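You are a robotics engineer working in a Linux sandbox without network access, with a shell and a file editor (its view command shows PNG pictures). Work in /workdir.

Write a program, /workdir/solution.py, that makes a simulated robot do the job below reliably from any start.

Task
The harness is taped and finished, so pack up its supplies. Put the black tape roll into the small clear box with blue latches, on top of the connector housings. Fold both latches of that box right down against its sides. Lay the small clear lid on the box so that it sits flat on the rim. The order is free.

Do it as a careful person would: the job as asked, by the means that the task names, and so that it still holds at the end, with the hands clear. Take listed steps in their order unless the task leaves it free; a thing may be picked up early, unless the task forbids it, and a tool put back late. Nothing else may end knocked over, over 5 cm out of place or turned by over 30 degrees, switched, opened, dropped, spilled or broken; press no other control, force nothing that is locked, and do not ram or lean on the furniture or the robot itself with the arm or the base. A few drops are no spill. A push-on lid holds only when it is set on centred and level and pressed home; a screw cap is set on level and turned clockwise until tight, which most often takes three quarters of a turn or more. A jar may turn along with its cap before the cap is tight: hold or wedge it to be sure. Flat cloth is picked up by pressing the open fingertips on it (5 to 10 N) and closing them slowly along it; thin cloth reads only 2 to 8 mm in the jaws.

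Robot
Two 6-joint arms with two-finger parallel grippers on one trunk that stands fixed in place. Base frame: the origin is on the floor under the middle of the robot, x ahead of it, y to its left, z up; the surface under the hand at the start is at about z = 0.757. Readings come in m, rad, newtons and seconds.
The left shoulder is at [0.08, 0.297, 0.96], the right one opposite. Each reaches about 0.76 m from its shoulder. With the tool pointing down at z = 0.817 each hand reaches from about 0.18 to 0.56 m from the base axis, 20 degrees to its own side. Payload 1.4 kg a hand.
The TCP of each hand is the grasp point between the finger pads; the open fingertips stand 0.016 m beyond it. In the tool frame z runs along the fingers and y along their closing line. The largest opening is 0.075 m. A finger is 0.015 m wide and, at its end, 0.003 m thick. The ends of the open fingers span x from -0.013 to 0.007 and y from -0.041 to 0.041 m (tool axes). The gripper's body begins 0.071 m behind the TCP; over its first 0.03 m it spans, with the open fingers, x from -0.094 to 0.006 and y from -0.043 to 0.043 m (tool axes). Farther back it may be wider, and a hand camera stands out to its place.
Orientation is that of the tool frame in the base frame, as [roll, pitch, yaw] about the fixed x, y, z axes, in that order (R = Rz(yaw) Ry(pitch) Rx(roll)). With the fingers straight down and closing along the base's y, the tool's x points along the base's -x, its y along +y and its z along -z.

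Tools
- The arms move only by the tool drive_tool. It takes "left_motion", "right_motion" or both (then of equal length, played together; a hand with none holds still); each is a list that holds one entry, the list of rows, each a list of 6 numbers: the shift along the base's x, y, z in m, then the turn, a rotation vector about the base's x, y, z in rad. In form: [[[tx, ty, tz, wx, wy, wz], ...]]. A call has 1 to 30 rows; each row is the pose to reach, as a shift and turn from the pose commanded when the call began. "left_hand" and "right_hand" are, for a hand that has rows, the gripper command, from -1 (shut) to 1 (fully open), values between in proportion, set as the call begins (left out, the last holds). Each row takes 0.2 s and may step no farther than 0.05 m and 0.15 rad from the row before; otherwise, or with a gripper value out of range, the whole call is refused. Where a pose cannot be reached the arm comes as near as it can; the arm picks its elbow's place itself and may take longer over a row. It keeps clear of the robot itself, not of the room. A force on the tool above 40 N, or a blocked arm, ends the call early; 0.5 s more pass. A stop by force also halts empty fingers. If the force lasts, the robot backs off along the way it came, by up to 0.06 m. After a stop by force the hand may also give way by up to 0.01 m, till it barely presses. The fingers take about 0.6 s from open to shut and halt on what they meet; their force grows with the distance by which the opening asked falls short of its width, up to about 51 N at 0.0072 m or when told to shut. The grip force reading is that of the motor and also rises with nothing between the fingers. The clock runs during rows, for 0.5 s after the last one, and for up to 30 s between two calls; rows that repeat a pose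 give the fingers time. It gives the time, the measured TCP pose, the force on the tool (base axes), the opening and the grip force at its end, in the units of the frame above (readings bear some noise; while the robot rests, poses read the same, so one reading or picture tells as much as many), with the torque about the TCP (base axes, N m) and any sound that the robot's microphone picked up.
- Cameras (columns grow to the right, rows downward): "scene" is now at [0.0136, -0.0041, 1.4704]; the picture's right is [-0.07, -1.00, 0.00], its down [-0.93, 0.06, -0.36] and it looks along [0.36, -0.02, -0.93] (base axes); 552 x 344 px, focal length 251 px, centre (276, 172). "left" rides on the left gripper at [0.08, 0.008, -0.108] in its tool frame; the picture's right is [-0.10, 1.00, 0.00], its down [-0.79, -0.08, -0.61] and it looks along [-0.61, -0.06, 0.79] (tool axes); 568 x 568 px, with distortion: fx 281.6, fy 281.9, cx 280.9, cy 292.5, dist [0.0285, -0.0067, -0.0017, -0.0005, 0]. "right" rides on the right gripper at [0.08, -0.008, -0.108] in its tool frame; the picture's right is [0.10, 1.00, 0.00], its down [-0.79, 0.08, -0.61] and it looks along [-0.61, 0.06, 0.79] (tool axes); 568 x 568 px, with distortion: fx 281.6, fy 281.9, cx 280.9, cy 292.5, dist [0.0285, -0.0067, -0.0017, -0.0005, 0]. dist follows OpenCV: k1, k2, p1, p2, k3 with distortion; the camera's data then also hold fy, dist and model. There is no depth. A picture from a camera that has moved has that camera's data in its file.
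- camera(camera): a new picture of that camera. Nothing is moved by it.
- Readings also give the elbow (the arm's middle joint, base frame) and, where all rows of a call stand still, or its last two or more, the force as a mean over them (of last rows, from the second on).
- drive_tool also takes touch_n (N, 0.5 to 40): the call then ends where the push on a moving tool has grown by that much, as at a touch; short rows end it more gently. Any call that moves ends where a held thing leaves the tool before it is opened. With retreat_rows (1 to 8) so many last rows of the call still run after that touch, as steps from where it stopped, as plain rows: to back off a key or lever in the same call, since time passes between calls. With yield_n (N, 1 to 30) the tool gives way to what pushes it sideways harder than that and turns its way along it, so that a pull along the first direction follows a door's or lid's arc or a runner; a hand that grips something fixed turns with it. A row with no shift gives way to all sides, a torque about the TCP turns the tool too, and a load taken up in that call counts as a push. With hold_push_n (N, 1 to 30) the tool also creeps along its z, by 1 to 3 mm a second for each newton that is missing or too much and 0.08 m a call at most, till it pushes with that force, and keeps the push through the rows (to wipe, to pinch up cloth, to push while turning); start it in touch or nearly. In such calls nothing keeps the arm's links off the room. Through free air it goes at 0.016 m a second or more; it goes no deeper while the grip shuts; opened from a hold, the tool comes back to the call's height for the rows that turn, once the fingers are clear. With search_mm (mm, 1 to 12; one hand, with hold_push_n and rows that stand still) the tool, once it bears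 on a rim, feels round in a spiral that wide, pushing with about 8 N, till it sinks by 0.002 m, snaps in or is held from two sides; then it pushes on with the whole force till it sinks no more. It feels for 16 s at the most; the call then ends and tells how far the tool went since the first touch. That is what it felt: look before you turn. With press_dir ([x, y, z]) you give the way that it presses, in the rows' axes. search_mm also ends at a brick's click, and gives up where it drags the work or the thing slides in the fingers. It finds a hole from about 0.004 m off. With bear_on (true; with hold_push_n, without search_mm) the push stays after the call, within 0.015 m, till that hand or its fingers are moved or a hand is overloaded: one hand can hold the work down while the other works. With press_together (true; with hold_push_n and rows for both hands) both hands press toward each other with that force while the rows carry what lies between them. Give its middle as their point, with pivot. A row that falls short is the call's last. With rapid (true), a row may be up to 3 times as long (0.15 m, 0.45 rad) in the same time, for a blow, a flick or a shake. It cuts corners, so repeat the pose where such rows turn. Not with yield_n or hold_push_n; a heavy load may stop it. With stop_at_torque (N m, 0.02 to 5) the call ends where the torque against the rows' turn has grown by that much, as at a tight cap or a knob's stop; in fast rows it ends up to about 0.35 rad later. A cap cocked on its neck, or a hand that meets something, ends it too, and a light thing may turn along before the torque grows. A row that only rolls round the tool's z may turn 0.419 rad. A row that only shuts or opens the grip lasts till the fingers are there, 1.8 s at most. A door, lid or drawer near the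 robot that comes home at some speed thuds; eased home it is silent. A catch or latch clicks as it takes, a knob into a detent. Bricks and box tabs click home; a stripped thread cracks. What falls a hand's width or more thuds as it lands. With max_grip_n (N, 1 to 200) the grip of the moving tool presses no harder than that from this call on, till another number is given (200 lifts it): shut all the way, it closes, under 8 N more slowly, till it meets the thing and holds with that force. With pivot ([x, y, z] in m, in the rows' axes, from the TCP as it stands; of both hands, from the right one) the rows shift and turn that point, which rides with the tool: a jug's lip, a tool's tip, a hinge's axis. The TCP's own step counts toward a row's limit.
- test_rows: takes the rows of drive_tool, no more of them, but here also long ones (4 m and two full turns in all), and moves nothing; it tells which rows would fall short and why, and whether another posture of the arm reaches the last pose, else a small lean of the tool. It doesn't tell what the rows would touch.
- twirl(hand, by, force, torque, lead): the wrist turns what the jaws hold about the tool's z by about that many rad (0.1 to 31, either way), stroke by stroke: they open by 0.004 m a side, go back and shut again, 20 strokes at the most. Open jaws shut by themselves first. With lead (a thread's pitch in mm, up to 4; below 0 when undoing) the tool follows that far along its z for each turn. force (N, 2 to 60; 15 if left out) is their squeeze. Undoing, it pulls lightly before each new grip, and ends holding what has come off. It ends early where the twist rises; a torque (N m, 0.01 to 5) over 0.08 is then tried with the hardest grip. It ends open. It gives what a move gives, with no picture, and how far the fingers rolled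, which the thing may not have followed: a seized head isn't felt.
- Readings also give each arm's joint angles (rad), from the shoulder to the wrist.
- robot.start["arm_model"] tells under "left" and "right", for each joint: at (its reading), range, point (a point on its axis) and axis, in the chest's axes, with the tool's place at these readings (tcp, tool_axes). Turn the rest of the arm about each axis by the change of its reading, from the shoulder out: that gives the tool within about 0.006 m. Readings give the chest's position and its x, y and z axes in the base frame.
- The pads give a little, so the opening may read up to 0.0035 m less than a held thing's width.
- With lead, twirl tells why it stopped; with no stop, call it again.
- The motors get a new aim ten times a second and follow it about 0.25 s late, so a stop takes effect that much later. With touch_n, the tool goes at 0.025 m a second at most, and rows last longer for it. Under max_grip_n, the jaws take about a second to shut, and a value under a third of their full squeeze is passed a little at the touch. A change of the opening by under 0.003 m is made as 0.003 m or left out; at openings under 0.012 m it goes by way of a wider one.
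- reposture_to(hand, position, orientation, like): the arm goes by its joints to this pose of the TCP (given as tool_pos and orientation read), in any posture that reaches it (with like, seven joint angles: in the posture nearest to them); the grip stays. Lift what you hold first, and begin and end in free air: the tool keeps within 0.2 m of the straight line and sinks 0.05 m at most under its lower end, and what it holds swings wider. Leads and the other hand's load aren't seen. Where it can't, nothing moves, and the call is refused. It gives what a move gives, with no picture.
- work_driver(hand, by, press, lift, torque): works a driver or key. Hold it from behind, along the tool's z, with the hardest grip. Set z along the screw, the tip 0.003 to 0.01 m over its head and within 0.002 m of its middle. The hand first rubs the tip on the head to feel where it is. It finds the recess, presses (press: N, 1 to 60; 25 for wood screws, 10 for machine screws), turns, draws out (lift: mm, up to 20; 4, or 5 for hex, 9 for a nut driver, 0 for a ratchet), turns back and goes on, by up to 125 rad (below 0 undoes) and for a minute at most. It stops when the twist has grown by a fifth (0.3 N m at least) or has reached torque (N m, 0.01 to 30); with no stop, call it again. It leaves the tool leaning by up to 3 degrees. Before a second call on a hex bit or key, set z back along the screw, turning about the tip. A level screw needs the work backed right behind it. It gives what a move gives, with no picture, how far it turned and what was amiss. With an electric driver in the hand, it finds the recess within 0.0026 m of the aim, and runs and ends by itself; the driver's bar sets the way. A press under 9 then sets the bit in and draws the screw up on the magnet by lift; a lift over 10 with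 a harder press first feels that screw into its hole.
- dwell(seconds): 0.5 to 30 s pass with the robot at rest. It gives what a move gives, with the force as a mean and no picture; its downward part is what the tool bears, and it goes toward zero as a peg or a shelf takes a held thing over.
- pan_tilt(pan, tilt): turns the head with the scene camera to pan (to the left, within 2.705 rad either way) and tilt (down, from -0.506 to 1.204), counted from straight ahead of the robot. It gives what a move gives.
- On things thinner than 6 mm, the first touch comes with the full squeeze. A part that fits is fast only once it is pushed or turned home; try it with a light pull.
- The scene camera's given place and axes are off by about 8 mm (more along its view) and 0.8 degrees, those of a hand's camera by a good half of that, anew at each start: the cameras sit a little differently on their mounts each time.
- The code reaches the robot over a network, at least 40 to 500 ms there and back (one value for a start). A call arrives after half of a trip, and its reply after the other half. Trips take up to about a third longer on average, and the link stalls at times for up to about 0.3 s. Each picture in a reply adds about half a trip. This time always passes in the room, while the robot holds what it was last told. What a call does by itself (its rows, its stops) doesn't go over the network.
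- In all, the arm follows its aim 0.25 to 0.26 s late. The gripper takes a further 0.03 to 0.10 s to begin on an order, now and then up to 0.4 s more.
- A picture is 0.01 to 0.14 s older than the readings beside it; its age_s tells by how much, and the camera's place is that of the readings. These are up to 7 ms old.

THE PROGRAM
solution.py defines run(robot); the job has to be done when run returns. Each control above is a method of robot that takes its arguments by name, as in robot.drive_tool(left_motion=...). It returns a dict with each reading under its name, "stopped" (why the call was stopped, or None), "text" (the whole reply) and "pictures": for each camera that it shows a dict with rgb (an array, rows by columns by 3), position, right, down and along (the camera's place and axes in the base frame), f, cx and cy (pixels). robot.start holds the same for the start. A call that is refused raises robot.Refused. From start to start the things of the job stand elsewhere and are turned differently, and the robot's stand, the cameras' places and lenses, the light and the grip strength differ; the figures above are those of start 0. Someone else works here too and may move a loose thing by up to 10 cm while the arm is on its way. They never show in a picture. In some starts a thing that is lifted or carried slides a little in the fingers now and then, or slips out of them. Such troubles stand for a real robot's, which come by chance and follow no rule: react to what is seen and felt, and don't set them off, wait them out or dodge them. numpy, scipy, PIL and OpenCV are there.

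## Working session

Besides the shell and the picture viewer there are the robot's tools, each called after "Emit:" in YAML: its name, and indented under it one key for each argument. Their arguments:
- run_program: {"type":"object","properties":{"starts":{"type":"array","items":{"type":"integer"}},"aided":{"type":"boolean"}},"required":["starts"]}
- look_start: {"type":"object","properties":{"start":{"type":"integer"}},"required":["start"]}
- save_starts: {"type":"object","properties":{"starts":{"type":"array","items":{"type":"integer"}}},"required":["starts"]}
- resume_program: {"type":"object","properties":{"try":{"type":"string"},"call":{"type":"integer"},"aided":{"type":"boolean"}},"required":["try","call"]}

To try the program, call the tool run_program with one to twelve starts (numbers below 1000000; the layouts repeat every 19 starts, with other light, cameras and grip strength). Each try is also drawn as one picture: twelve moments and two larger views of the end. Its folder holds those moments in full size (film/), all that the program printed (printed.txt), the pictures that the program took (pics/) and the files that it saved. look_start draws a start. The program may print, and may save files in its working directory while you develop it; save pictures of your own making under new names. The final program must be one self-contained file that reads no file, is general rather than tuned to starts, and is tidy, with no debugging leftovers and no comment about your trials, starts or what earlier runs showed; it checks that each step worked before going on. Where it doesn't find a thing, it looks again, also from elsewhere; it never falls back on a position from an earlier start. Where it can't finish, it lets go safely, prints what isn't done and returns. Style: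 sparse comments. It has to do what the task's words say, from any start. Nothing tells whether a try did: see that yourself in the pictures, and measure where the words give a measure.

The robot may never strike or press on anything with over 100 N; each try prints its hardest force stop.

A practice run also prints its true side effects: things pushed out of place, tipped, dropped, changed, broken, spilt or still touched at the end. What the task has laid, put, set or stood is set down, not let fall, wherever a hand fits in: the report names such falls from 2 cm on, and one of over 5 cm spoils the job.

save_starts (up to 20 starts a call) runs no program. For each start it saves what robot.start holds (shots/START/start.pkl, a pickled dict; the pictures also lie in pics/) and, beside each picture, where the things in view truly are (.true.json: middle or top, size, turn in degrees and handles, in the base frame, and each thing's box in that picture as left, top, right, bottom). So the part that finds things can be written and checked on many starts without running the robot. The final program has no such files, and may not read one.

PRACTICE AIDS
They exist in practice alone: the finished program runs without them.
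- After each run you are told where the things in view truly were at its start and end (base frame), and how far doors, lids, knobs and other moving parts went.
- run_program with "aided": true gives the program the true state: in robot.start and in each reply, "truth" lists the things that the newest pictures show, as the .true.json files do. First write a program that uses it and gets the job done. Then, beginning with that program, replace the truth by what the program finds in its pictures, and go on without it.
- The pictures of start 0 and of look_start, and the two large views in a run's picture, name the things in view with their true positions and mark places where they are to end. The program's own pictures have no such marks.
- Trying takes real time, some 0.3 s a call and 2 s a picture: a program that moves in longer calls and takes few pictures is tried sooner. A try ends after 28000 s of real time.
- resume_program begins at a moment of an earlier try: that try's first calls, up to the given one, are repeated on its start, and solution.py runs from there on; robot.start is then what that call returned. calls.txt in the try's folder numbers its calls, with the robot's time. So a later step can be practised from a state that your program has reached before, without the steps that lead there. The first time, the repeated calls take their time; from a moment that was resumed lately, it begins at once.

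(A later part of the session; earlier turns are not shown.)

```bash
cd /workdir && cat src/h_rig.py src/i_plan.py
```

```text
# ---------------------------------------------------------------- moving the arms

STICTION = np.array([0.004, 0.014, 0.008, 0.005, 0.004, 0.006])  # rad by which each joint trails its aim
ROW_SHIFT, ROW_TURN, WIDEST = 0.04, 0.12, 0.075


class Setback(Exception):
    """A step that did not go as planned."""


def apart(a, b):
    """Distance and angle between two poses."""
    return np.linalg.norm(a[0] - b[0]), np.linalg.norm(rotvec(a[1] @ b[1].T))


def between(a, b, share):
    return a[0] + share * (b[0] - a[0]), rot(share * rotvec(b[1] @ a[1].T)) @ a[1]


def line(a, b, step):
    distance, angle = apart(a, b)
    n = int(max(1, np.ceil(distance / step), np.ceil(angle / (ROW_TURN * min(1, 0.3 + step / ROW_SHIFT)))))
    return [between(a, b, (i + 1) / n) for i in range(n)]


def joint_path(route, step):
    return np.concatenate([np.linspace(a, b, 2 + int(np.abs(b - a).max() / step)) for a, b in zip(route, route[1:])])


def tip_of(pose):
    return pose[0] + pose[1] @ TIP


def opening(width):
    return 2 * width / WIDEST - 1


def fell_short(reply):
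    for distance, angle in re.findall(r"short by ([\d.]+) m and ([\d.]+) rad", reply["text"]):
        if float(distance) > 0.01 or float(angle) > 0.08:
            return "out of reach"
    return None


class Arm:
    """One arm. Its methods take and give true poses; `read` and `aim` are poses as the motors have them."""

    def __init__(self, rig, name):
        start = rig.robot.start
        self.rig, self.name, self.side = rig, name, 1 if name == "left" else -1
        self.chain = Chain(start["arm_model"][name], np.array(start["chest position"]))
        self.q, self.slack = np.array(start[name + "_joint angles"])[JOINTS], np.zeros(6)
        self.update(start)
        self.aim = self.read
        self.load = np.zeros((0, 4))  # balls in the tool frame
        self.shunned = []  # postures in which a step went wrong
        self.rest = self.joints_for((np.array([0.2, 0.5 * self.side, 1.0]), tool(0.5 * self.side)))

    def update(self, reply):
        if self.name + "_tool_pos" not in reply:
            return
        q = np.array(reply[self.name + "_joint angles"])[JOINTS]
        self.slack = np.where(np.abs(q - self.q) > 0.0015, np.sign(q - self.q), self.slack)
        self.q = q
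        self.read = (np.array(reply[self.name + "_tool_pos"]),
                     Rotation.from_euler("xyz", reply[self.name + "_orientation"]).as_matrix())
        self.force, self.width = np.array(reply[self.name + "_force"]), reply[self.name + "_width"]

    @property
    def pose(self):
        return self.chain.carry(self.q, self.slack, *self.read)[:2]

    @property
    def tip(self):
        return tip_of(self.pose)

    def joints_for(self, pose):
        q = self.chain.reading(*pose)
        if self.chain.room(q) < -0.03:
            raise Setback(f"a pose is out of the {self.name} arm's reach")
        return q

    def aimed_joints(self):
        q = self.chain.solve(*self.aim)
        return self.q if np.isnan(q).any() else q

    def drive(self, aims, grip=None, **options):
        """Run through aims."""
        aims = list(aims)
        if grip is not None:
            options[self.name + "_hand"] = float(grip)
        while aims:
            p, R = self.aim
            n = next((i for i, aim in enumerate(aims[:30]) if apart(aim, self.aim)[1] > 1.4), 30)
            part, aims = aims[:n], aims[n:]
            rows = [np.r_[a[0] - p, rotvec(a[1] @ R.T)].tolist() for a in part]
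            reply = self.rig.call("drive_tool", **{self.name + "_motion": [rows]}, **options)
            self.aim = part[-1]
            if reason := reply["stopped"] or fell_short(reply):
                self.aim = self.read
                if len(self.load) or "left the tool" not in reason:  # a latch that gives way feels like a loss
                    raise Setback(f"the {self.name} arm did not get through: {reason}")
                aims = line(self.aim, part[-1], 0.003) + aims

    def astray(self):
        distance, angle = apart(self.aim, self.read)
        return distance > 0.018 or angle > 0.06

    def glide(self, *goals, pace=1.0, grip=None):
        """Move the aim through joint angles along straight lines of the joints."""
        aims, last = [], self.aim
        path = self.chain.frames(joint_path([self.aimed_joints(), *goals], 0.02 * pace))
        for i, aim in enumerate(zip(*path[:2])):
            distance, angle = apart(aim, last)
            if i == len(path[0]) - 1 or distance > 0.7 * pace * ROW_SHIFT or angle > 0.7 * pace * ROW_TURN:
                aims += line(last, aim, ROW_SHIFT)
                last = aim
        self.drive(aims + [last], grip)

    def balls(self, q):
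        centres, radii = arm_balls(self.chain, q, self.width)
        p, R = self.chain.frames(q + self.chain.bend(q))[:2]
        load = (p + self.chain.error[FOOT_SHIFT])[..., None, :] + self.load[:, :3] @ np.swapaxes(R, -1, -2)
        return np.concatenate([load, centres], -2), np.r_[self.load[:, 3], radii]

    def clearance(self, q, blocks):
        other, balls = self.rig.other(self), self.balls(q)
        return np.min([block_gap(some(balls, slice(-UPPER_ARM)), blocks), own_gap(balls),
                       gap(balls, other.balls(other.q)), gap(balls, other.balls(other.aimed_joints()))], axis=0)

    def travel(self, goal, blocks, grip=None):
        """Go to read joint angles, rising and swinging aside to keep clear of the blocks and the other arm."""
        if self.astray():
            self.aim = self.read
        rise, swing = -np.eye(6)[1], self.side * self.chain.axes[0, 2] * np.eye(6)[0]
        exits = [np.array([up * rise]) for up in (0, 0.05, 0.12, 0.25, 0.5)]
        exits += [np.array([0.1 * rise + first * swing, 0.25 * rise + 0.4 * swing]) for first in (0, 0.15)]
        routes = [[self.q, *self.q + first, *via, *goal + last[::-1], goal]
                  for via in ([], [self.rest]) for first in exits for last in exits]
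        best = -np.inf, None
        for route in sorted(routes, key=lambda route: np.abs(np.diff(route, axis=0))[:, :3].sum()):
            path = joint_path(route, 0.03)
            clear, places = self.clearance(path, blocks), self.chain.frames(path)[0]
            need = np.min([clear[i] - 0.003 + 0.25 * np.linalg.norm(places - places[i], axis=1) for i in (0, -1)], 0)
            spare = (clear - np.minimum(need, 0.04)).min()
            if spare > best[0] and self.chain.room(path).min() > min(0, self.chain.room(self.q)) - 0.01:
                best = spare, route
            if best[0] >= 0:
                break
        if best[0] < -0.015:
            raise Setback(f"there is no clear way for the {self.name} arm")
        arrival = next((goal - q for q in best[1][::-1] if (q != goal).any()), 0.0)
        self.glide(*best[1][1:-2], *best[1][-2:] + STICTION * np.clip(arrival / 0.02, -1, 1), grip=grip)

    def push(self, q, force, pace=0.25):
        """Aim so that the fingertips, once at joint angles q, push with a force."""
        self.glide(self.chain.strained(q, force), pace=pace)

    def aims_for(self, poses, step):
        aims, last, q = [], self.aim, self.q
        for pose in poses:
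            new = self.joints_for(pose)
            aim = self.chain.frames(new + STICTION * np.clip((new - q) / 0.01, -1, 1))[:2]
            aims += line(last, aim, step)
            last, q = aim, new
        return aims

    def slide(self, *poses, step=0.02):
        """Go through poses along straight lines."""
        self.drive(self.aims_for(poses, step))

    def withdraw(self, shift):
        goal = shifted(self.pose, shift)
        if self.chain.room(self.chain.reading(*goal)) < 0:
            self.glide(self.q - 2 * shift[2] * np.eye(6)[1], pace=0.5)
        else:
            self.slide(goal, step=0.01)

    def shut(self, force):
        self.drive([self.aim] * 7, -1, max_grip_n=force)

    def open(self, width):
        self.drive([self.aim] * 3, opening(min(width, WIDEST)))

    def relax(self):
        self.push(self.q, np.zeros(3))

    def settle(self, pose, tolerance=0.0015, tries=5):
        """Work off what the joints' friction leaves of the way to a pose."""
        goal = self.joints_for(pose)
        for i in range(tries):
            distance, angle = apart(self.pose, pose)
            if distance < tolerance and angle < 8 * tolerance:
                break
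            aimed, miss = self.aimed_joints(), goal - self.q
            way = np.sign(miss) * (np.abs(miss) > 0.0025)
            loose = np.clip(0.7 * STICTION - way * (aimed - self.q), 0, 1.5 * STICTION) * (i < 2)
            aimed = np.clip(aimed + way * (np.abs(miss) + loose), goal - 0.05, goal + 0.05)
            self.drive(line(self.aim, self.chain.frames(aimed)[:2], 0.01))

    def look(self, clear_load=False):
        picture = self.rig.call("camera", camera=self.name)["pictures"][self.name]
        return View(picture, self.rig.arms, self, () if clear_load else self.load)


class Rig:
    """The robot with its two arms."""

    def __init__(self, robot):
        self.robot = robot
        self.arms = self.left, self.right = [Arm(self, name) for name in HANDS]

    def call(self, control, **arguments):
        try:
            reply = getattr(self.robot, control)(**arguments)
        except self.robot.Refused as refusal:
            raise Setback(f"{control} was refused: {refusal}") from refusal
        for arm in self.arms:
            arm.update(reply)
        return reply

    def other(self, arm):
        return self.right if arm is self.left else self.left

    def overview(self):
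        return View(self.call("camera", camera="scene")["pictures"]["scene"], self.arms)


# ---------------------------------------------------------------- choosing poses

LEANS = np.radians(np.arange(-30, 71, 10))
Way = collections.namedtuple("Way", "cost arm poses width q balls aimed")


def shortfall(value, enough):
    return np.clip(1 - value / enough, 0, None) ** 2


def viewpoints(arm, targets, count, blocks, rng, steep):
    """A route of postures, as unlike each other as may be, from which the hand's camera sees the targets in turn."""
    poses = []
    for target in itertools.islice(itertools.cycle(targets), 900):
        facing = heading(target - arm.chain.points[0])
        R = tool(facing + rng.uniform(-0.4, 0.4), rng.uniform(-0.2 - 0.35 * steep, 0.6), rng.uniform(-1.3, 1.3))
        sight = unit(R @ [rng.uniform(-0.6, -0.3) + 0.15 * steep, rng.uniform(-0.25, 0.25), 1])
        eye = R @ [0.08, 0, -0.108]
        poses.append((target + sight * (rng.uniform(0.14, 0.22) + eye[2]) / min(sight[2], -0.1) - eye, R, -sight[2]))
    p, R, steepness = map(np.array, zip(*poses))
    q = arm.chain.reading(p, R)
    index = np.flatnonzero((arm.chain.room(q) > 0.1) & (p[:, 0] > 0.22) & (arm.side * p[:, 1] > -0.2))
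    index = index[arm.clearance(q[index], blocks) > 0.04]
    if len(index) < 2 * count:
        return []
    scaled, worth = q[index] / q[index].std(0) ** 0.7, steepness[index] ** (6 * steep)
    chosen = [np.argmax(worth * (index % len(targets) == 0))]
    while len(chosen) < count:
        novelty = worth * np.linalg.norm(scaled[:, None] - scaled[chosen], axis=2).min(1)
        chosen.append((novelty * np.where((index - len(chosen)) % len(targets), 0.01, 1)).argmax())
    left, route = list(q[index[chosen]]), [arm.q]
    while left:
        route.append(left.pop(np.abs(left - route[-1]).max(1).argmin()))
    return route[1:]


def ways(arm, drafts, width, blocks, touched=(), force=np.zeros(3)):
    """Of the drafts (cost, poses), those that the arm can follow, best first. The fingers may meet what is touched."""
    p, R = (np.array([[pose[i] for pose in poses] for _, poses in drafts]) for i in (0, 1))
    q = arm.chain.reading(p, R)
    aimed = arm.chain.strained(q, force)
    room = np.minimum(arm.chain.room(q), arm.chain.room(aimed) + 0.02).min(1)
    index = np.flatnonzero(room > 0.03)
    balls, aimed = (arm_balls(arm.chain, angles[index], width) for angles in (q, aimed))
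    fingers = block_gap(some(balls, slice(FINGERS)), blocks).min(1)
    rest = np.minimum(block_gap(some(balls, slice(FINGERS, -UPPER_ARM)), [*blocks, *touched]), own_gap(balls)).min(1)
    cost = shortfall(room[index], 0.2) + 2 * shortfall(fingers, 0.01) + 3 * shortfall(rest, 0.03)
    cost += sum(0.6 * shortfall(np.linalg.norm(q[index, 0] - posture, axis=-1), 0.6) for posture in arm.shunned)
    found = [Way(cost[j] + drafts[i][0], arm, drafts[i][1], width, q[i], (balls[0][j], balls[1]), aimed[0][j])
             for j, i in enumerate(index) if fingers[j] > 0.003 and rest[j] > 0.008]
    return ranked(found)


def ranked(found):
    return sorted(found, key=lambda way: way.cost)


def pinch(tip, out, tilt, flip, lean):
    """Pose with the jaws across a wall, the hand tilted outward and leant along it, its lowest corner at tip."""
    along = np.cross(Z, out)
    turn = rot(tilt * along)
    R = turn @ tool(heading(along * flip), lean)
    return tip + 0.007 * abs(np.sin(lean)) * turn[:, 2] - R @ TIP, R


def split(box, others, *touched):
    blocks = box.blocks()
    return [b for k, b in enumerate(blocks) if k not in touched] + others, [blocks[k] for k in touched]


def following(pose, old, new):
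    """A pose at a box, carried along to the box's new place."""
    return turned(shifted(pose, new.centre - old.centre), new.centre, wrap(new.yaw - old.yaw, np.pi) * Z)


# ---------------------------------------------------------------- poses for the box and its latches

HOLD_DOWN, SWEEP_RADIUS, SWEEP_END, BITE_DEPTH = 12, 0.019, 2.6, 0.024
TILTED, SWEPT, FOLDED = 0.75, 1.95, 2.75  # folds from which a latch counts as past each stage


def wall_pinches(box, k, offsets):
    middle, axes, half = box.wall(k)
    for flip, lean, (cost, offset) in itertools.product((1, -1), LEANS, offsets):
        tip = middle + (half[2] - 0.02) * axes[:, 2] + offset
        grasp = pinch(tip, level(box.yaw + k * np.pi / 2), BOX_DRAFT, flip, lean)
        yield cost + 0.3 * lean ** 2, [shifted(grasp, 0.035 * axes[:, 2]), grasp]


def holding_ways(arm, box, others, side):
    """Ways to hold the box down by a short wall, far from one latch."""
    offsets = [(15 * (0.034 - away), -away * box.out(side)) for away in (-0.012, 0, 0.012, 0.024, 0.034)]
    return ranked(way for k in (1, 3) for way in
                  ways(arm, list(wall_pinches(box, k, offsets)), 0.024, *split(box, others, k), -HOLD_DOWN * Z))


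def moving_ways(arm, box, others, goal):
    """Ways to slide the box by a short wall to where the goal box stands."""
    found = []
    for k in (1, 3):
        drafts = [(cost, poses + [following(pose, box, goal) for pose in poses[::-1]])
                  for cost, poses in wall_pinches(box, k, [(15 * abs(d), d * box.out(0)) for d in (-0.015, 0, 0.015)])]
        found += [way for way in ways(arm, drafts, 0.024, others)
                  if block_gap(way.balls, split(box, [], k)[0])[:2].min() > 0.006]
    return ranked(found)


def tilting_ways(arm, box, others, side):
    """Ways to pinch a latch that is still up and turn it outward about its hinge."""
    out, hinge, folded = box.out(side), box.hinge(side), max(box.folded[side], 0)
    along = np.cross(Z, out)
    drafts = []
    for flip, lean, shift, last in itertools.product((1, -1), LEANS, (-0.025, 0, 0.025), (0.9, 1.05, 1.2)):
        grasp = pinch(hinge + shift * along - 0.003 * out + 0.008 * Z, out, 0, flip, lean)
        poses = [turned(grasp, hinge, angle * along) for angle in np.linspace(folded, last, 4)]
        poses = [shifted(poses[0], 0.03 * rot(folded * along)[:, 2]), *poses,
                 shifted(poses[-1], 0.028 * rot(last * along)[:, 2])]
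        drafts.append((0.3 * lean ** 2 + 10 * abs(shift) + 3 * (1.2 - last), poses))
    return ways(arm, drafts, 0.026, *split(box, others, 2 * side, 4 + side))


def spoke(out, angle):
    """Direction from a hinge, at an angle outward from upright."""
    return np.sin(angle) * out + np.cos(angle) * Z


def sweeping_ways(arm, box, others, side):
    """Ways to push a latch that stands out round its hinge with the shut fingers."""
    out, hinge, folded = box.out(side), box.hinge(side), box.folded[side]
    along = np.cross(Z, out)
    drafts = []
    for flip, lean, shift, tilt in itertools.product((1, -1), LEANS, (-0.025, 0, 0.025), (0.3, 0.5, 0.7, 0.9)):
        hub = pinch(hinge + shift * along - 0.003 * spoke(out, tilt + np.pi / 2), out, tilt, flip, lean)
        poses = [shifted(hub, SWEEP_RADIUS * spoke(out, angle)) for angle in (folded - 0.75, 1.9, SWEEP_END)]
        poses = [shifted(poses[0], 0.02 * spoke(out, tilt)), *poses, shifted(poses[-1], 0.03 * spoke(out, tilt))]
        drafts.append((0.5 * lean ** 2 + 10 * abs(shift) + 2 * abs(tilt - 0.7), poses))
    return ways(arm, drafts, 0.0, *split(box, others, 2 * side, 4 + side), -14 * Z)


def squeezing_ways(arm, box, others, side):
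    """Ways to squeeze a latch against its wall. Its lip does not slide on the pads, so the hand rolls along with it."""
    out, hinge = box.out(side), box.hinge(side)
    drafts = []
    for flip, lean, shift, tilt in itertools.product((1, -1), LEANS, (-0.025, 0, 0.025), (0.1, 0.2, 0.3)):
        inside = hinge + shift * np.cross(Z, out) - 0.0115 * out - BITE_DEPTH * Z
        bite = pinch(inside + 0.017 * spoke(out, np.pi / 2 - tilt), out, -tilt, flip, lean)
        rolled = pinch(inside + 0.009 * out, out, 0.07, flip, lean)
        poses = [shifted(bite, 0.042 * spoke(out, -tilt)), bite, rolled, shifted(rolled, 0.046 * Z)]
        drafts.append((0.5 * lean ** 2 + 20 * abs(shift) + 3 * (0.3 - tilt), poses))
    return ways(arm, drafts, 0.058, *split(box, others, 2 * side, 4 + side, 6))


def arm_gap(way, standing, aimed):
    """Clearance between a way and the other arm. The robot also keeps the arms' aims apart."""
    radii = way.balls[1]
    return np.min([gap((mine, radii), (theirs, radii)) for path, theirs in
                   ((way.balls[0], standing), (way.balls[0], aimed), (way.aimed[1:-1], aimed)) for mine in path], axis=0)


def paired(arms, work, box, others, side):
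    """Cost and ways of working on a latch with one hand while the other holds the box."""
    best = np.inf, None, None
    for worker, holder in (arms, arms[::-1]):
        found = work(worker, box, others, side)[:30]
        holds = holding_ways(holder, box, others, side) if found else []
        if not holds:
            continue
        standing, aimed, costs = map(np.array, zip(*[(way.balls[0][-1], way.aimed[-1], way.cost) for way in holds]))
        for way in found:
            if way.cost + costs[0] > best[0]:
                break
            gaps = arm_gap(way, standing, aimed)
            total = np.where(gaps > 0.012, way.cost + costs + 3 * shortfall(gaps, 0.04), np.inf)
            if total.min() < best[0]:
                best = total.min(), way, holds[total.argmin()]
    return best


def latch_cost(arms, box, others, side):
    """How awkward the rest of the work on a latch is."""
    fold, hanging = box.folded[side], box.with_fold(side, SWEEP_END)
    cost = min([way.cost for arm in arms for way in squeezing_ways(arm, hanging, others, side)], default=np.inf)
    if fold < TILTED and cost < np.inf:
        cost += paired(arms, tilting_ways, box, others, side)[0]
    if fold < SWEPT and cost < np.inf:
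        cost += paired(arms, sweeping_ways, box.with_fold(side, max(fold, 1.0)), others, side)[0]
    return cost


def handiest_turn(arms, box, others, side):
    """The turn of the box, if any, that brings a latch within easy reach."""
    corners = np.array(list(itertools.product((-1, 0, 1), (-1, 0, 1), [1]))) * np.r_[BOX_HALF, 0.016]
    best = latch_cost(arms, box, others, side), 0.0
    for turn in np.outer((0.25, 0.4, 0.55, 0.75, 1.0, 1.3), (1, -1)).ravel():
        swept = np.concatenate([box.centre + corners @ rot((box.yaw + t) * Z).T for t in np.linspace(0, turn, 6)[1:]])
        cost = 2 + 3 * abs(turn) + 3 * (min(distance(swept).min() for distance in others) < 0.003)
        if cost < best[0]:
            cost += latch_cost(arms, Box(box.centre, box.yaw + turn, box.scale, box.folded), others, side)
            best = min(best, (cost, turn), key=lambda option: option[0])
    return best[1]


# ---------------------------------------------------------------- poses for the tape and the lid

def tape_taking_ways(arm, tape, blocks):
    """Ways to take the roll across its width or, where there is no room for that, by its wall."""
    wall, found = tape.scale * (TAPE_RADIUS + CORE_RADIUS) / 2 - 0.002, []
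    for cost, offset, depth, width in ((0, 0, 0.013, WIDEST), (1.5, wall, 0.01, 0.042), (1.5, -wall, 0.01, 0.042)):
        drafts = []
        for yaw, lean in itertools.product(np.arange(32) * np.pi / 16, LEANS):
            out = level(yaw - np.pi / 2)
            tip = tape.top + offset * out - depth * Z + depth / 2 * np.tan(lean - 0.35) * level(yaw)
            grasp = pinch(tip, out, 0, 1, lean)
            drafts.append((cost + 0.5 * (lean - 0.15) ** 2, [shifted(grasp, 0.03 * Z), grasp]))
        found += ways(arm, drafts, width, blocks)
    return ranked(found)


def tape_putting_ways(arm, tape, grasp, width, box, others):
    goal = box.centre + (HOUSINGS + TAPE_HEIGHT * tape.scale) * Z
    drafts = []
    for turn in np.arange(24) * np.pi / 12:
        pose = turned(shifted(grasp, goal - tape.top), goal, turn * Z)
        drafts.append((0.05 * abs(wrap(turn)), [shifted(pose, (BOX_HEIGHT - HOUSINGS + 0.015) * Z), pose]))
    return ways(arm, drafts, width, box.blocks()[:-1] + others)


def lid_taking_ways(arm, lid, blocks):
    """Ways to pinch the raised edge of the lid."""
    drafts, up = [], lid.axes[:, 2]
    for k, flip, lean, shift in itertools.product(range(4), (1, -1), LEANS, (-0.02, 0, 0.02)):
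        out = level(k * np.pi / 2)
        tip = (LID_HALF[k % 2] - LID_RIB / 2) * out + shift * np.cross(Z, out) + (LID_HEIGHT - 0.009) * Z
        p, R = pinch(tip, out, 0, flip, lean)
        grasp = lid.centre + lid.axes @ p, lid.axes @ R
        drafts.append((0.4 * (k % 2) + 25 * abs(shift) + 0.5 * (lean - 0.15) ** 2, [shifted(grasp, 0.03 * up), grasp]))
    return ways(arm, drafts, 0.026, blocks, [lid.obstacle()])


def lid_putting_ways(arm, lid, grasp, width, box, others):
    drafts = []
    for yaw in (box.yaw, box.yaw + np.pi):
        pose = turned(shifted(grasp, box.rim() - lid.centre), box.rim(), rotvec(rot(yaw * Z) @ lid.axes.T))
        drafts.append((0.1 * apart(grasp, pose)[1], [shifted(pose, 0.02 * Z), pose]))
    return ways(arm, drafts, width, others, box.blocks())


def best_taking(takings, putting):
    """The way of taking a thing that goes best with a way of putting it down, or None."""
    least, best = np.inf, None
    for way in ranked(takings)[:150]:
        if way.cost > least:
            break
        cost = way.cost + min((put.cost for put in putting(way)), default=np.inf)
        if cost < least:
            least, best = cost, way
    return best
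```

```bash
cd /workdir && for s in 3 11 12; do echo == $s; grep -v SNAPSHOT runs/042_start$s/log.txt | cut -c1-200 | awk '/^home/{print; exit} {print}'; done
```

```text
== 3
obs0 27 err 0 0 -0.4 folds -2 -6 true 0 0 agree [0.92 0.9 ] box 545 105 163
  tape [-1.  0.  8.] 0.19 lid [-1.  0. -9.] -0.3 [11. 16. 13. 11.] | true tape -169 234 z 9 yaw 71 tilt 0  lid 137 194 z 10 yaw -79 tilt 0
chk err -0 -0 0.0 folds -4 -5 true 0 0 agree [0.91 0.95] box 545 105 163
took l w 2.6; held l w 2.6; chk err -1 1 0.2 folds -3 -6 true 0 0 agree [0.82 0.77] box 546 104 163
pinched r w 9.9; tilted r w 8.6; chk err -3 -2 0.4 folds 54 -6 true 61 0 agree [0.74 0.85] box 544 103 163
chk err 0 0 -1.3 folds 54 -4 true 61 0 agree [0.88 0.97] box 544 103 163
2 a 47 o 12; 2 a 48 o 13; 5 a 60 o 17; 5 a 67 o 18; 5 a 78 o 20; 5 a 89 o 21; 5 a 102 o 21; 5 a 112 o 20; 5 a 114 o 19; 7 a 131 o 19; 7 a 138 o 16; chk err 1 2 -0.8 folds 143 -4 true 144 0 agree [0.96
chk err 1 1 -1.1 folds 141 -3 true 144 0 agree [0.77 0.74] box 544 103 163
bite     r tip -9 8 folds [180.   0.] w 13.1 F [5. 3. 4.] | box [0.549, 0.112] 163.0 tilt 13
   TEXT 119 right hand out of reach, approached as far as the arm can: row 1 (row 1: the arm can't take that pose from this posture; short by 0.0 m and 0.07 rad)
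flat     r tip -2 -21 folds [180.   0.] w 19.8 F [-3. -3.  1.] | box [0.546, 0.113] 162.0 tilt 0
Setback: a latch was not squeezed flat.
obs1 8 err -1 -1 0.4 folds 144 -4 true 180 0 agree [0.78 0.9 ] box 547 114 162
  tape [-1. -0.  8.] 0.24 lid [-0. -1. -9.] -0.2 [12. 15. 16. 10.] | true tape -174 240 z 9 yaw 72 tilt 0  lid 133 205 z 10 yaw -78 tilt 0
chk err -2 2 0.2 folds 145 -2 true 180 0 agree [0.36 0.96] box 547 114 162
Setback: the box is not as it was expected.
obs2 8 err -0 -0 0.3 folds 175 2 true 180 0 agree [0.92 0.88] box 547 114 162
  tape [-2.  1.  9.] 0.25 lid [-1.  2. -9.] -0.4 [ 4. 18. 12. 15.] | true tape -174 240 z 9 yaw 72 tilt 0  lid 133 205 z 10 yaw -78 tilt 0
chk err -2 -0 0.0 folds 177 -0 true 180 0 agree [0.89 0.95] box 547 114 162
bite     l tip 7 -25 folds [180.   0.] w 20.5 F [-3.  0.  1.] | box [0.539, 0.117] 162.0 tilt 0
flat     l tip -4 -14 folds [180.   0.] w 12.2 F [ 0. -0.  2.] | box [0.545, 0.115] 162.0 tilt 0
chk err -2 -1 0.1 folds 178 -1 true 180 0 agree [0.93 0.96] box 545 115 162
chk err -1 -1 0.3 folds 178 -0 true 180 0 agree [0.96 0.74] box 545 115 162
took l w 2.6; chk err -2 -2 -0.3 folds 179 -0 true 180 0 agree [0.92 0.79] box 543 115 132
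chk err 0 0 -0.1 folds 179 -0 true 180 0 agree [0.95 0.95] box 543 115 132
took l w 2.6; held l w 2.6; chk err -2 -3 -0.2 folds 177 1 true 180 0 agree [0.96 0.73] box 541 114 133
pinched r w 8.3; tilted r w 8.6; chk err -0 -7 -0.3 folds 177 72 true 180 67 agree [0.8  0.77] box 540 113 133
chk err -1 0 -0.9 folds 177 72 true 180 67 agree [0.86 0.81] box 540 113 133
2 a 67 o 17; 2 a 70 o 17; 5 a 73 o 18; 7 a 76 o 18; 10 a 94 o 23; 10 a 123 o 22; 10 a 139 o 17; chk err 3 -3 -1.1 folds 177 136 true 180 128 agree [0.88 0.93] box 539 113 133
chk err -0 -3 0.0 folds 176 134 true 180 128 agree [0.95 0.91] box 539 113 133
bite     r tip -2 -4 folds [180. 170.] w 15.4 F [4. 4. 3.] | box [0.546, 0.112] 134.0 tilt 7
flat     r tip -4 -14 folds [180. 180.] w 12.2 F [-2.  0.  1.] | box [0.546, 0.116] 134.0 tilt 0
chk err -2 -4 -0.1 folds 176 181 true 180 180 agree [0.95 0.84] box 546 116 134
obs3 8 err -1 -1 -0.2 folds 178 179 true 180 180 agree [0.93 0.97] box 546 116 134
  tape [-5.  1. 14.] 0.17 lid [-1.  1. -9.] -0.3 [10. 21. 12. 11.] | true tape -268 131 z 9 yaw -80 tilt 0  lid 19 244 z 10 yaw -50 tilt 0
chk err -2 -1 -0.2 folds 180 179 true 180 180 agree [0.94 0.92] box 546 116 134
took l w 2.6; chk err -2 -1 -0.6 folds 179 180 true 180 180 agree [0.95 0.92] box 550 113 163
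obs4 8 err -1 -0 -0.6 folds 177 179 true 180 180 agree [0.95 1.  ] box 550 113 163
  tape [-2. -0.  9.] 0.23 lid [-1. -1. -9.] -0.6 [12. 18. 17. 12.] | true tape -166 243 z 9 yaw 71 tilt 0  lid 140 203 z 10 yaw -79 tilt 0
tape (array([-2., -0.,  9.]), 0.111) (array([-2.,  2.,  9.]), 0.228) tape -166 243 z 9 yaw 71 tilt 0
grasped  r tipz 14.5 tape -167 243 z 11 yaw 75 tilt 0 w 58.9 F [ 2.  1. -1.] | box [0.55, 0.113] 163.0 tilt 0
chk err 0 -1 -0.7 folds 180 180 true 180 180 agree [0.96 0.94] box 550 113 163
lowered  r tipz 37.4 tape -3 -5 z 33 yaw -46 tilt 2 w 58.9 F [4. 3. 3.] | box [0.55, 0.113] 163.0 tilt 0
obs5 8 err -0 -1 -0.5 folds 176 179 true 180 180 agree [0.91 1.  ] box 550 113 163
  tape [-2.  0.  9.] 0.22 lid [-1. -0. -9.] 0.3 [13. 23. 21. 13.] | true tape -2 -5 z 30 yaw -46 tilt 13  lid 140 203 z 10 yaw -79 tilt 0
lid (array([-52.,  25.,  -9.]), 0.6, array([-2.,  0.,  9.,  2.])) (array([-49.,  26.,  -9.]), 1.3, array([-3., -0.,  7.,  1.]))
Setback: the lid has moved.
obs6 8 err -0 -1 -0.6 folds 176 179 true 180 180 agree [0.93 1.  ] box 550 113 163
  tape [-2.  0.  9.] 0.20 lid [-1.  1. -9.] -0.9 [11. 23. 17. 14.] | true tape -2 -5 z 30 yaw -46 tilt 13  lid 86 214 z 10 yaw -80 tilt 0
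lid (array([-1.,  0., -9.]), -0.2, array([20., 37., 18.,  7.])) (array([-1.,  1., -9.]), -0.9, array([15., 35., 14.,  8.]))
grasped  l tipz 9.1  lid 88 211 z 10 yaw -81 tilt 0 w 5.4 F [ 1. -2.  0.] | box [0.55, 0.113] 163.0 tilt 0
tape (array([-2., -0.,  9.]), 0.07) (array([-2.,  0.,  9.]), 0.067) tape -2 -5 z 30 yaw -46 tilt 13
over     l tipz 68.0  lid 1 1 z 71 yaw 0 tilt 0 w 5.4 F [ 6. -2. -0.] | box [0.55, 0.113] 163.0 tilt 0
home     l tipz 61.5  lid 1 1 z 65 yaw 1 tilt 0 w 5.4 F [-5.  1.  0.] | box [0.55, 0.113] 162.0 tilt 0
== 11
obs0 27 err 0 0 -0.1 folds -2 -2 true 0 0 agree [0.92 0.95] box 446 63 -161
  tape [-1.  1.  8.] 0.21 lid [ -0.   2. -10.] -0.2 [ 5. 10. 18.  9.] | true tape -25 253 z 11 yaw -50 tilt 2  lid 122 276 z 10 yaw 24 tilt 0
chk err 1 -1 0.6 folds -1 -4 true 0 0 agree [0.96 0.88] box 446 63 -161
took l w 2.7; held l w 2.7; chk err -1 -1 -0.0 folds -1 -3 true 0 0 agree [0.94 0.95] box 447 60 -161
pinched r w 9.7; tilted r w 8.2; chk err -12 -6 -0.8 folds -1 35 true 0 62 agree [0.65 0.55] box 446 58 -161
Setback: a latch did not go far enough.
obs1 8 err 0 0 -0.1 folds -1 54 true 0 62 agree [0.93 0.97] box 446 57 -161
  tape [-1. -0.  9.] 0.25 lid [ -0.   0. -10.] 0.3 [ 6. 17. 16.  9.] | true tape -27 247 z 11 yaw -50 tilt 2  lid 120 271 z 10 yaw 24 tilt 0
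chk err 3 1 -0.0 folds -1 54 true 0 62 agree [0.95 0.98] box 446 57 -161
took l w 2.5; held l w 2.7; chk err 4 2 -0.3 folds -1 53 true 0 62 agree [0.98 0.75] box 446 57 -161
2 a 58 o 11; 2 a 55 o 12; 5 a 56 o 13; 7 a 69 o 18; 7 a 85 o 20; 7 a 85 o 19; 10 a 88 o 19; 12 a 95 o 21; 15 a 134 o 26; 15 a 151 o 18; chk err 1 2 -0.2 folds -1 164 true 0 160 agree [0.97 0.98] box 4
chk err -3 -1 0.1 folds 1 161 true 0 160 agree [0.69 0.89] box 447 56 -161
bite     l tip 1 -13 folds [  0. 172.] w 17.5 F [-1.  1.  5.] | box [0.441, 0.054] -159.0 tilt 4
flat     l tip -3 -15 folds [  0. 180.] w 12.3 F [ 4. -2. -1.] | box [0.443, 0.053] -160.0 tilt 0
chk err -1 -1 -0.3 folds 1 178 true 0 180 agree [0.75 0.93] box 443 54 -160
chk err 1 0 -0.9 folds 1 177 true 0 180 agree [0.85 0.93] box 443 54 -160
took r w 2.7; held r w 2.7; chk err 1 -3 -2.0 folds 2 177 true 0 180 agree [0.69 0.85] box 443 53 -160
pinched l w 8.6; tilted l w 8.6; chk err -4 -5 -0.4 folds 55 177 true 49 180 agree [0.76 0.59] box 444 54 -162
chk err 3 -4 -0.6 folds 55 176 true 49 180 agree [0.81 0.9 ] box 444 54 -161
2 a 52 o 11; 2 a 53 o 11; 5 a 53 o 12; 7 a 52 o 13; 10 a 52 o 13; 12 a 61 o 18; 12 a 81 o 22; 12 a 97 o 23; 12 a 114 o 21; 12 a 130 o 18; 12 a 131 o 17; 15 a 140 o 16; chk err 1 3 -0.6 folds 134 176 t
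chk err 0 2 -0.5 folds 134 177 true 129 180 agree [0.92 0.98] box 445 55 -161
bite     l tip 4 -13 folds [162. 180.] w 15.4 F [ 1. -0.  1.] | box [0.454, 0.058] -163.0 tilt 1
flat     l tip -3 -14 folds [180. 180.] w 11.6 F [-5.  2.  0.] | box [0.448, 0.055] -162.0 tilt 0
chk err -0 0 -0.2 folds 180 177 true 180 180 agree [0.9  0.89] box 448 55 -162
obs2 8 err 0 0 -0.1 folds 180 179 true 180 180 agree [1.   0.94] box 448 55 -162
  tape [-1. -0.  9.] 0.25 lid [ -0.   2. -10.] -0.3 [ 5. 16. 16. 11.] | true tape -30 244 z 11 yaw -49 tilt 2  lid 116 270 z 10 yaw 25 tilt 0
tape (array([-1., -0.,  9.]), 0.292) (array([-2.,  1.,  9.]), 0.328) tape -30 244 z 11 yaw -49 tilt 2
grasped  r tipz 8.9 tape -32 243 z 11 yaw -49 tilt 2 w 61.4 F [5. 0. 0.] | box [0.448, 0.055] -162.0 tilt 0
chk err 1 -0 -0.4 folds 181 179 true 180 180 agree [0.91 0.96] box 448 55 -162
lowered  r tipz 24.8 tape -3 4 z 25 yaw -27 tilt 3 w 60.2 F [-5. -5.  2.] | box [0.448, 0.055] -162.0 tilt 0
obs3 8 err -0 -0 -0.2 folds 180 179 true 180 180 agree [0.99 0.97] box 448 55 -162
  tape [-0.  1. 10.] 0.31 lid [ -1.   1. -10.] 0.1 [11. 14. 14. 14.] | true tape -3 5 z 24 yaw -27 tilt 0  lid 116 270 z 10 yaw 25 tilt 0
lid (array([ -2.,   2., -10.]), -0.1, array([-2., 24., 29.,  1.])) (array([ -1.,   1., -10.]), 0.1, array([-2., 18., 28.,  0.]))
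grasped  r tipz 11.8  lid 116 269 z 10 yaw 25 tilt 0 w 5.3 F [ 0. -0.  0.] | box [0.448, 0.055] -162.0 tilt 0
tape (array([-1.,  1., 10.]), 0.121) (array([-0.,  1., 10.]), 0.112) tape -3 5 z 24 yaw -27 tilt 0
over     r tipz 74.7  lid 2 -1 z 74 yaw 0 tilt 1 w 5.3 F [-1.  0. -2.] | box [0.448, 0.055] -162.0 tilt 0
home     r tipz 66.1  lid 1 -0 z 66 yaw 0 tilt 0 w 5.3 F [-4. -3. -0.] | box [0.448, 0.055] -162.0 tilt 0
== 12
obs0 27 err 0 0 -0.1 folds 1 -2 true 0 0 agree [0.88 0.81] box 529 42 -62
  tape [0. 0. 7.] 0.12 lid [  0.  -1. -10.] 0.6 [17. 16. 26. 20.] | true tape 198 25 z 10 yaw 20 tilt 0  lid 107 -284 z 10 yaw 78 tilt 0
chk err 4 1 0.1 folds 1 -1 true 0 0 agree [0.74 0.94] box 529 42 -62
took r w 2.5; held r w 2.5; chk err 2 1 0.3 folds -0 -1 true 0 0 agree [0.96 0.76] box 529 43 -62
pinched l w 10.0; tilted l w 8.3; chk err 3 -0 -0.1 folds 69 -1 true 69 0 agree [0.93 0.87] box 529 43 -62
chk err 2 -0 0.2 folds 69 -1 true 69 0 agree [0.94 0.79] box 529 43 -62
2 a 63 o 15; 2 a 66 o 16; 5 a 67 o 16; 7 a 68 o 17; 10 a 69 o 18; 12 a 88 o 22; 12 a 97 o 24; 12 a 98 o 22; 15 a 102 o 22; 17 a 112 o 22; 17 a 116 o 20; 20 a 120 o 19; 22 a 123 o 18; 25 a 152 o 18; ch
chk err 1 1 0.2 folds 152 -1 true 156 0 agree [0.69 0.75] box 529 43 -62
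bite     l tip -6 1 folds [178.   0.] w 14.3 F [1. 0. 5.] | box [0.53, 0.044] -64.0 tilt 10
flat     l tip -3 -12 folds [180.   0.] w 12.2 F [ 1. -1.  0.] | box [0.53, 0.045] -63.0 tilt 0
chk err 0 1 -0.5 folds 179 -0 true 180 0 agree [0.91 0.75] box 530 45 -63
chk err 1 -0 0.8 folds 180 0 true 180 0 agree [0.95 0.73] box 530 45 -63
took l w 2.7; held l w 2.7; chk err -6 -5 -0.4 folds 181 -1 true 180 0 agree [0.86 0.6 ] box 528 45 -62
pinched r w 8.5; tilted r w 8.5; chk err -5 -15 -1.2 folds 181 62 true 180 58 agree [0.64 0.62] box 527 44 -62
chk err -14 -7 -3.2 folds 181 60 true 180 58 agree [0.29 0.07] box 527 44 -62
Setback: the box is not as it was expected.
obs1 8 err -1 0 0.4 folds 180 61 true 180 58 agree [0.94 0.86] box 526 44 -62
  tape [0. 0. 8.] 0.11 lid [  2.  -1. -10.] 0.5 [ 9. 28. 31. 25.] | true tape 201 27 z 10 yaw 20 tilt 0  lid 111 -282 z 10 yaw 78 tilt 0
chk err 0 0 0.5 folds 181 61 true 180 58 agree [0.92 0.85] box 526 44 -62
took l w 2.6; held l w 2.6; chk err 3 3 0.3 folds 180 60 true 180 58 agree [0.89 0.83] box 527 44 -62
2 a 56 o 14; 2 a 58 o 14; 5 a 61 o 16; 7 a 64 o 17; 10 a 65 o 17; 12 a 67 o 18; 15 a 106 o 26; 15 a 135 o 21; 15 a 138 o 17; chk err 8 6 0.9 folds 180 136 true 180 125 agree [0.91 0.95] box 527 44 -62
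chk err 2 1 0.6 folds 176 132 true 180 125 agree [0.91 0.94] box 527 44 -62
bite     r tip 3 -10 folds [180. 162.] w 14.8 F [-1. -0.  0.] | box [0.533, 0.036] -61.0 tilt 1
flat     r tip -2 -13 folds [180. 180.] w 11.6 F [0. 1. 0.] | box [0.531, 0.042] -62.0 tilt 0
chk err 2 -0 0.2 folds 176 181 true 180 180 agree [0.9  0.86] box 531 42 -62
obs2 8 err -0 1 0.6 folds 179 181 true 180 180 agree [0.94 0.95] box 531 42 -62
  tape [ 1. -0.  7.] 0.08 lid [ -1.  -1. -10.] 0.4 [22. 19. 30. 35.] | true tape 197 23 z 10 yaw 20 tilt 0  lid 106 -285 z 10 yaw 78 tilt 0
tape (array([ 1., -0.,  7.]), 0.0) (array([2., 2., 7.]), 0.007) tape 197 23 z 10 yaw 20 tilt 0
Setback: the tape has moved.
obs3 8 err 1 1 0.4 folds 179 180 true 180 180 agree [0.95 0.91] box 531 42 -62
  tape [-0.  0.  9.] 0.15 lid [ -0.  -0. -10.] 0.5 [18. 23. 28. 37.] | true tape 197 23 z 10 yaw 20 tilt 0  lid 106 -285 z 10 yaw 78 tilt 0
tape (array([-0.,  0.,  9.]), -0.002) (array([-0., -1.,  9.]), -0.002) tape 197 23 z 10 yaw 20 tilt 0
Setback: the tape has moved.
obs4 8 err -1 2 0.6 folds 180 175 true 180 180 agree [0.94 0.87] box 531 42 -62
  tape [-0. -0.  8.] 0.11 lid [ -0.  -1. -10.] 0.6 [21. 22. 36. 23.] | true tape 197 23 z 10 yaw 20 tilt 0  lid 106 -285 z 10 yaw 78 tilt 0
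tape (array([-0., -0.,  8.]), 0.018) (array([-3., -1.,  8.]), 0.11) tape 197 23 z 10 yaw 20 tilt 0
grasped  r tipz 12.2 tape 199 14 z 10 yaw -2 tilt 0 w 14.0 F [-1. -1.  2.] | box [0.531, 0.042] -62.0 tilt 0
chk err -0 -1 -0.5 folds 182 175 true 180 180 agree [0.82 0.63] box 531 42 -62
lowered  r tipz 26.9 tape 6 -6 z 24 yaw 42 tilt 2 w 14.0 F [-1. -1.  3.] | box [0.531, 0.042] -62.0 tilt 0
obs5 8 err -0 1 0.1 folds 180 179 true 180 180 agree [0.93 0.91] box 531 42 -62
  tape [-1.  1. 11.] 0.17 lid [  0.  -2. -10.] 0.7 [21. 25. 34. 24.] | true tape 6 -6 z 23 yaw 42 tilt 0  lid 106 -285 z 10 yaw 78 tilt 0
lid (array([-75.,  30., -10.]), 1.9, array([1., 1., 2., 2.])) (array([-75.,  30., -10.]), 0.7, array([0., 1., 2., 2.]))
Setback: the lid has moved.
obs6 8 err 0 0 0.4 folds 181 175 true 180 180 agree [0.98 0.84] box 531 42 -62
  tape [-0.  1. 12.] 0.12 lid [  1.  -1. -10.] 0.3 [18. 21. 19. 15.] | true tape 6 -6 z 23 yaw 42 tilt 0  lid 170 -234 z 10 yaw 78 tilt 0
lid (array([  3.,  -1., -10.]), 1.0, array([ 4.,  3., 41., 34.])) (array([  1.,  -1., -10.]), 0.3, array([ 9.,  2., 16., 33.]))
grasped  r tipz 16.1  lid 169 -236 z 10 yaw 78 tilt 0 w 4.9 F [-1. -0. -1.] | box [0.531, 0.042] -62.0 tilt 0
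tape (array([-0.,  2., 12.]), 0.051) (array([-0.,  1., 12.]), 0.045) tape 6 -6 z 23 yaw 42 tilt 0
over     r tipz 83.0  lid -1 -3 z 73 yaw 0 tilt 2 w 4.9 F [-2. -2. -3.] | box [0.531, 0.042] -62.0 tilt 0
home     r tipz 71.5  lid -0 -4 z 65 yaw 0 tilt 0 w 5.1 F [-3. -3.  0.] | box [0.531, 0.042] -62.0 tilt 0
```

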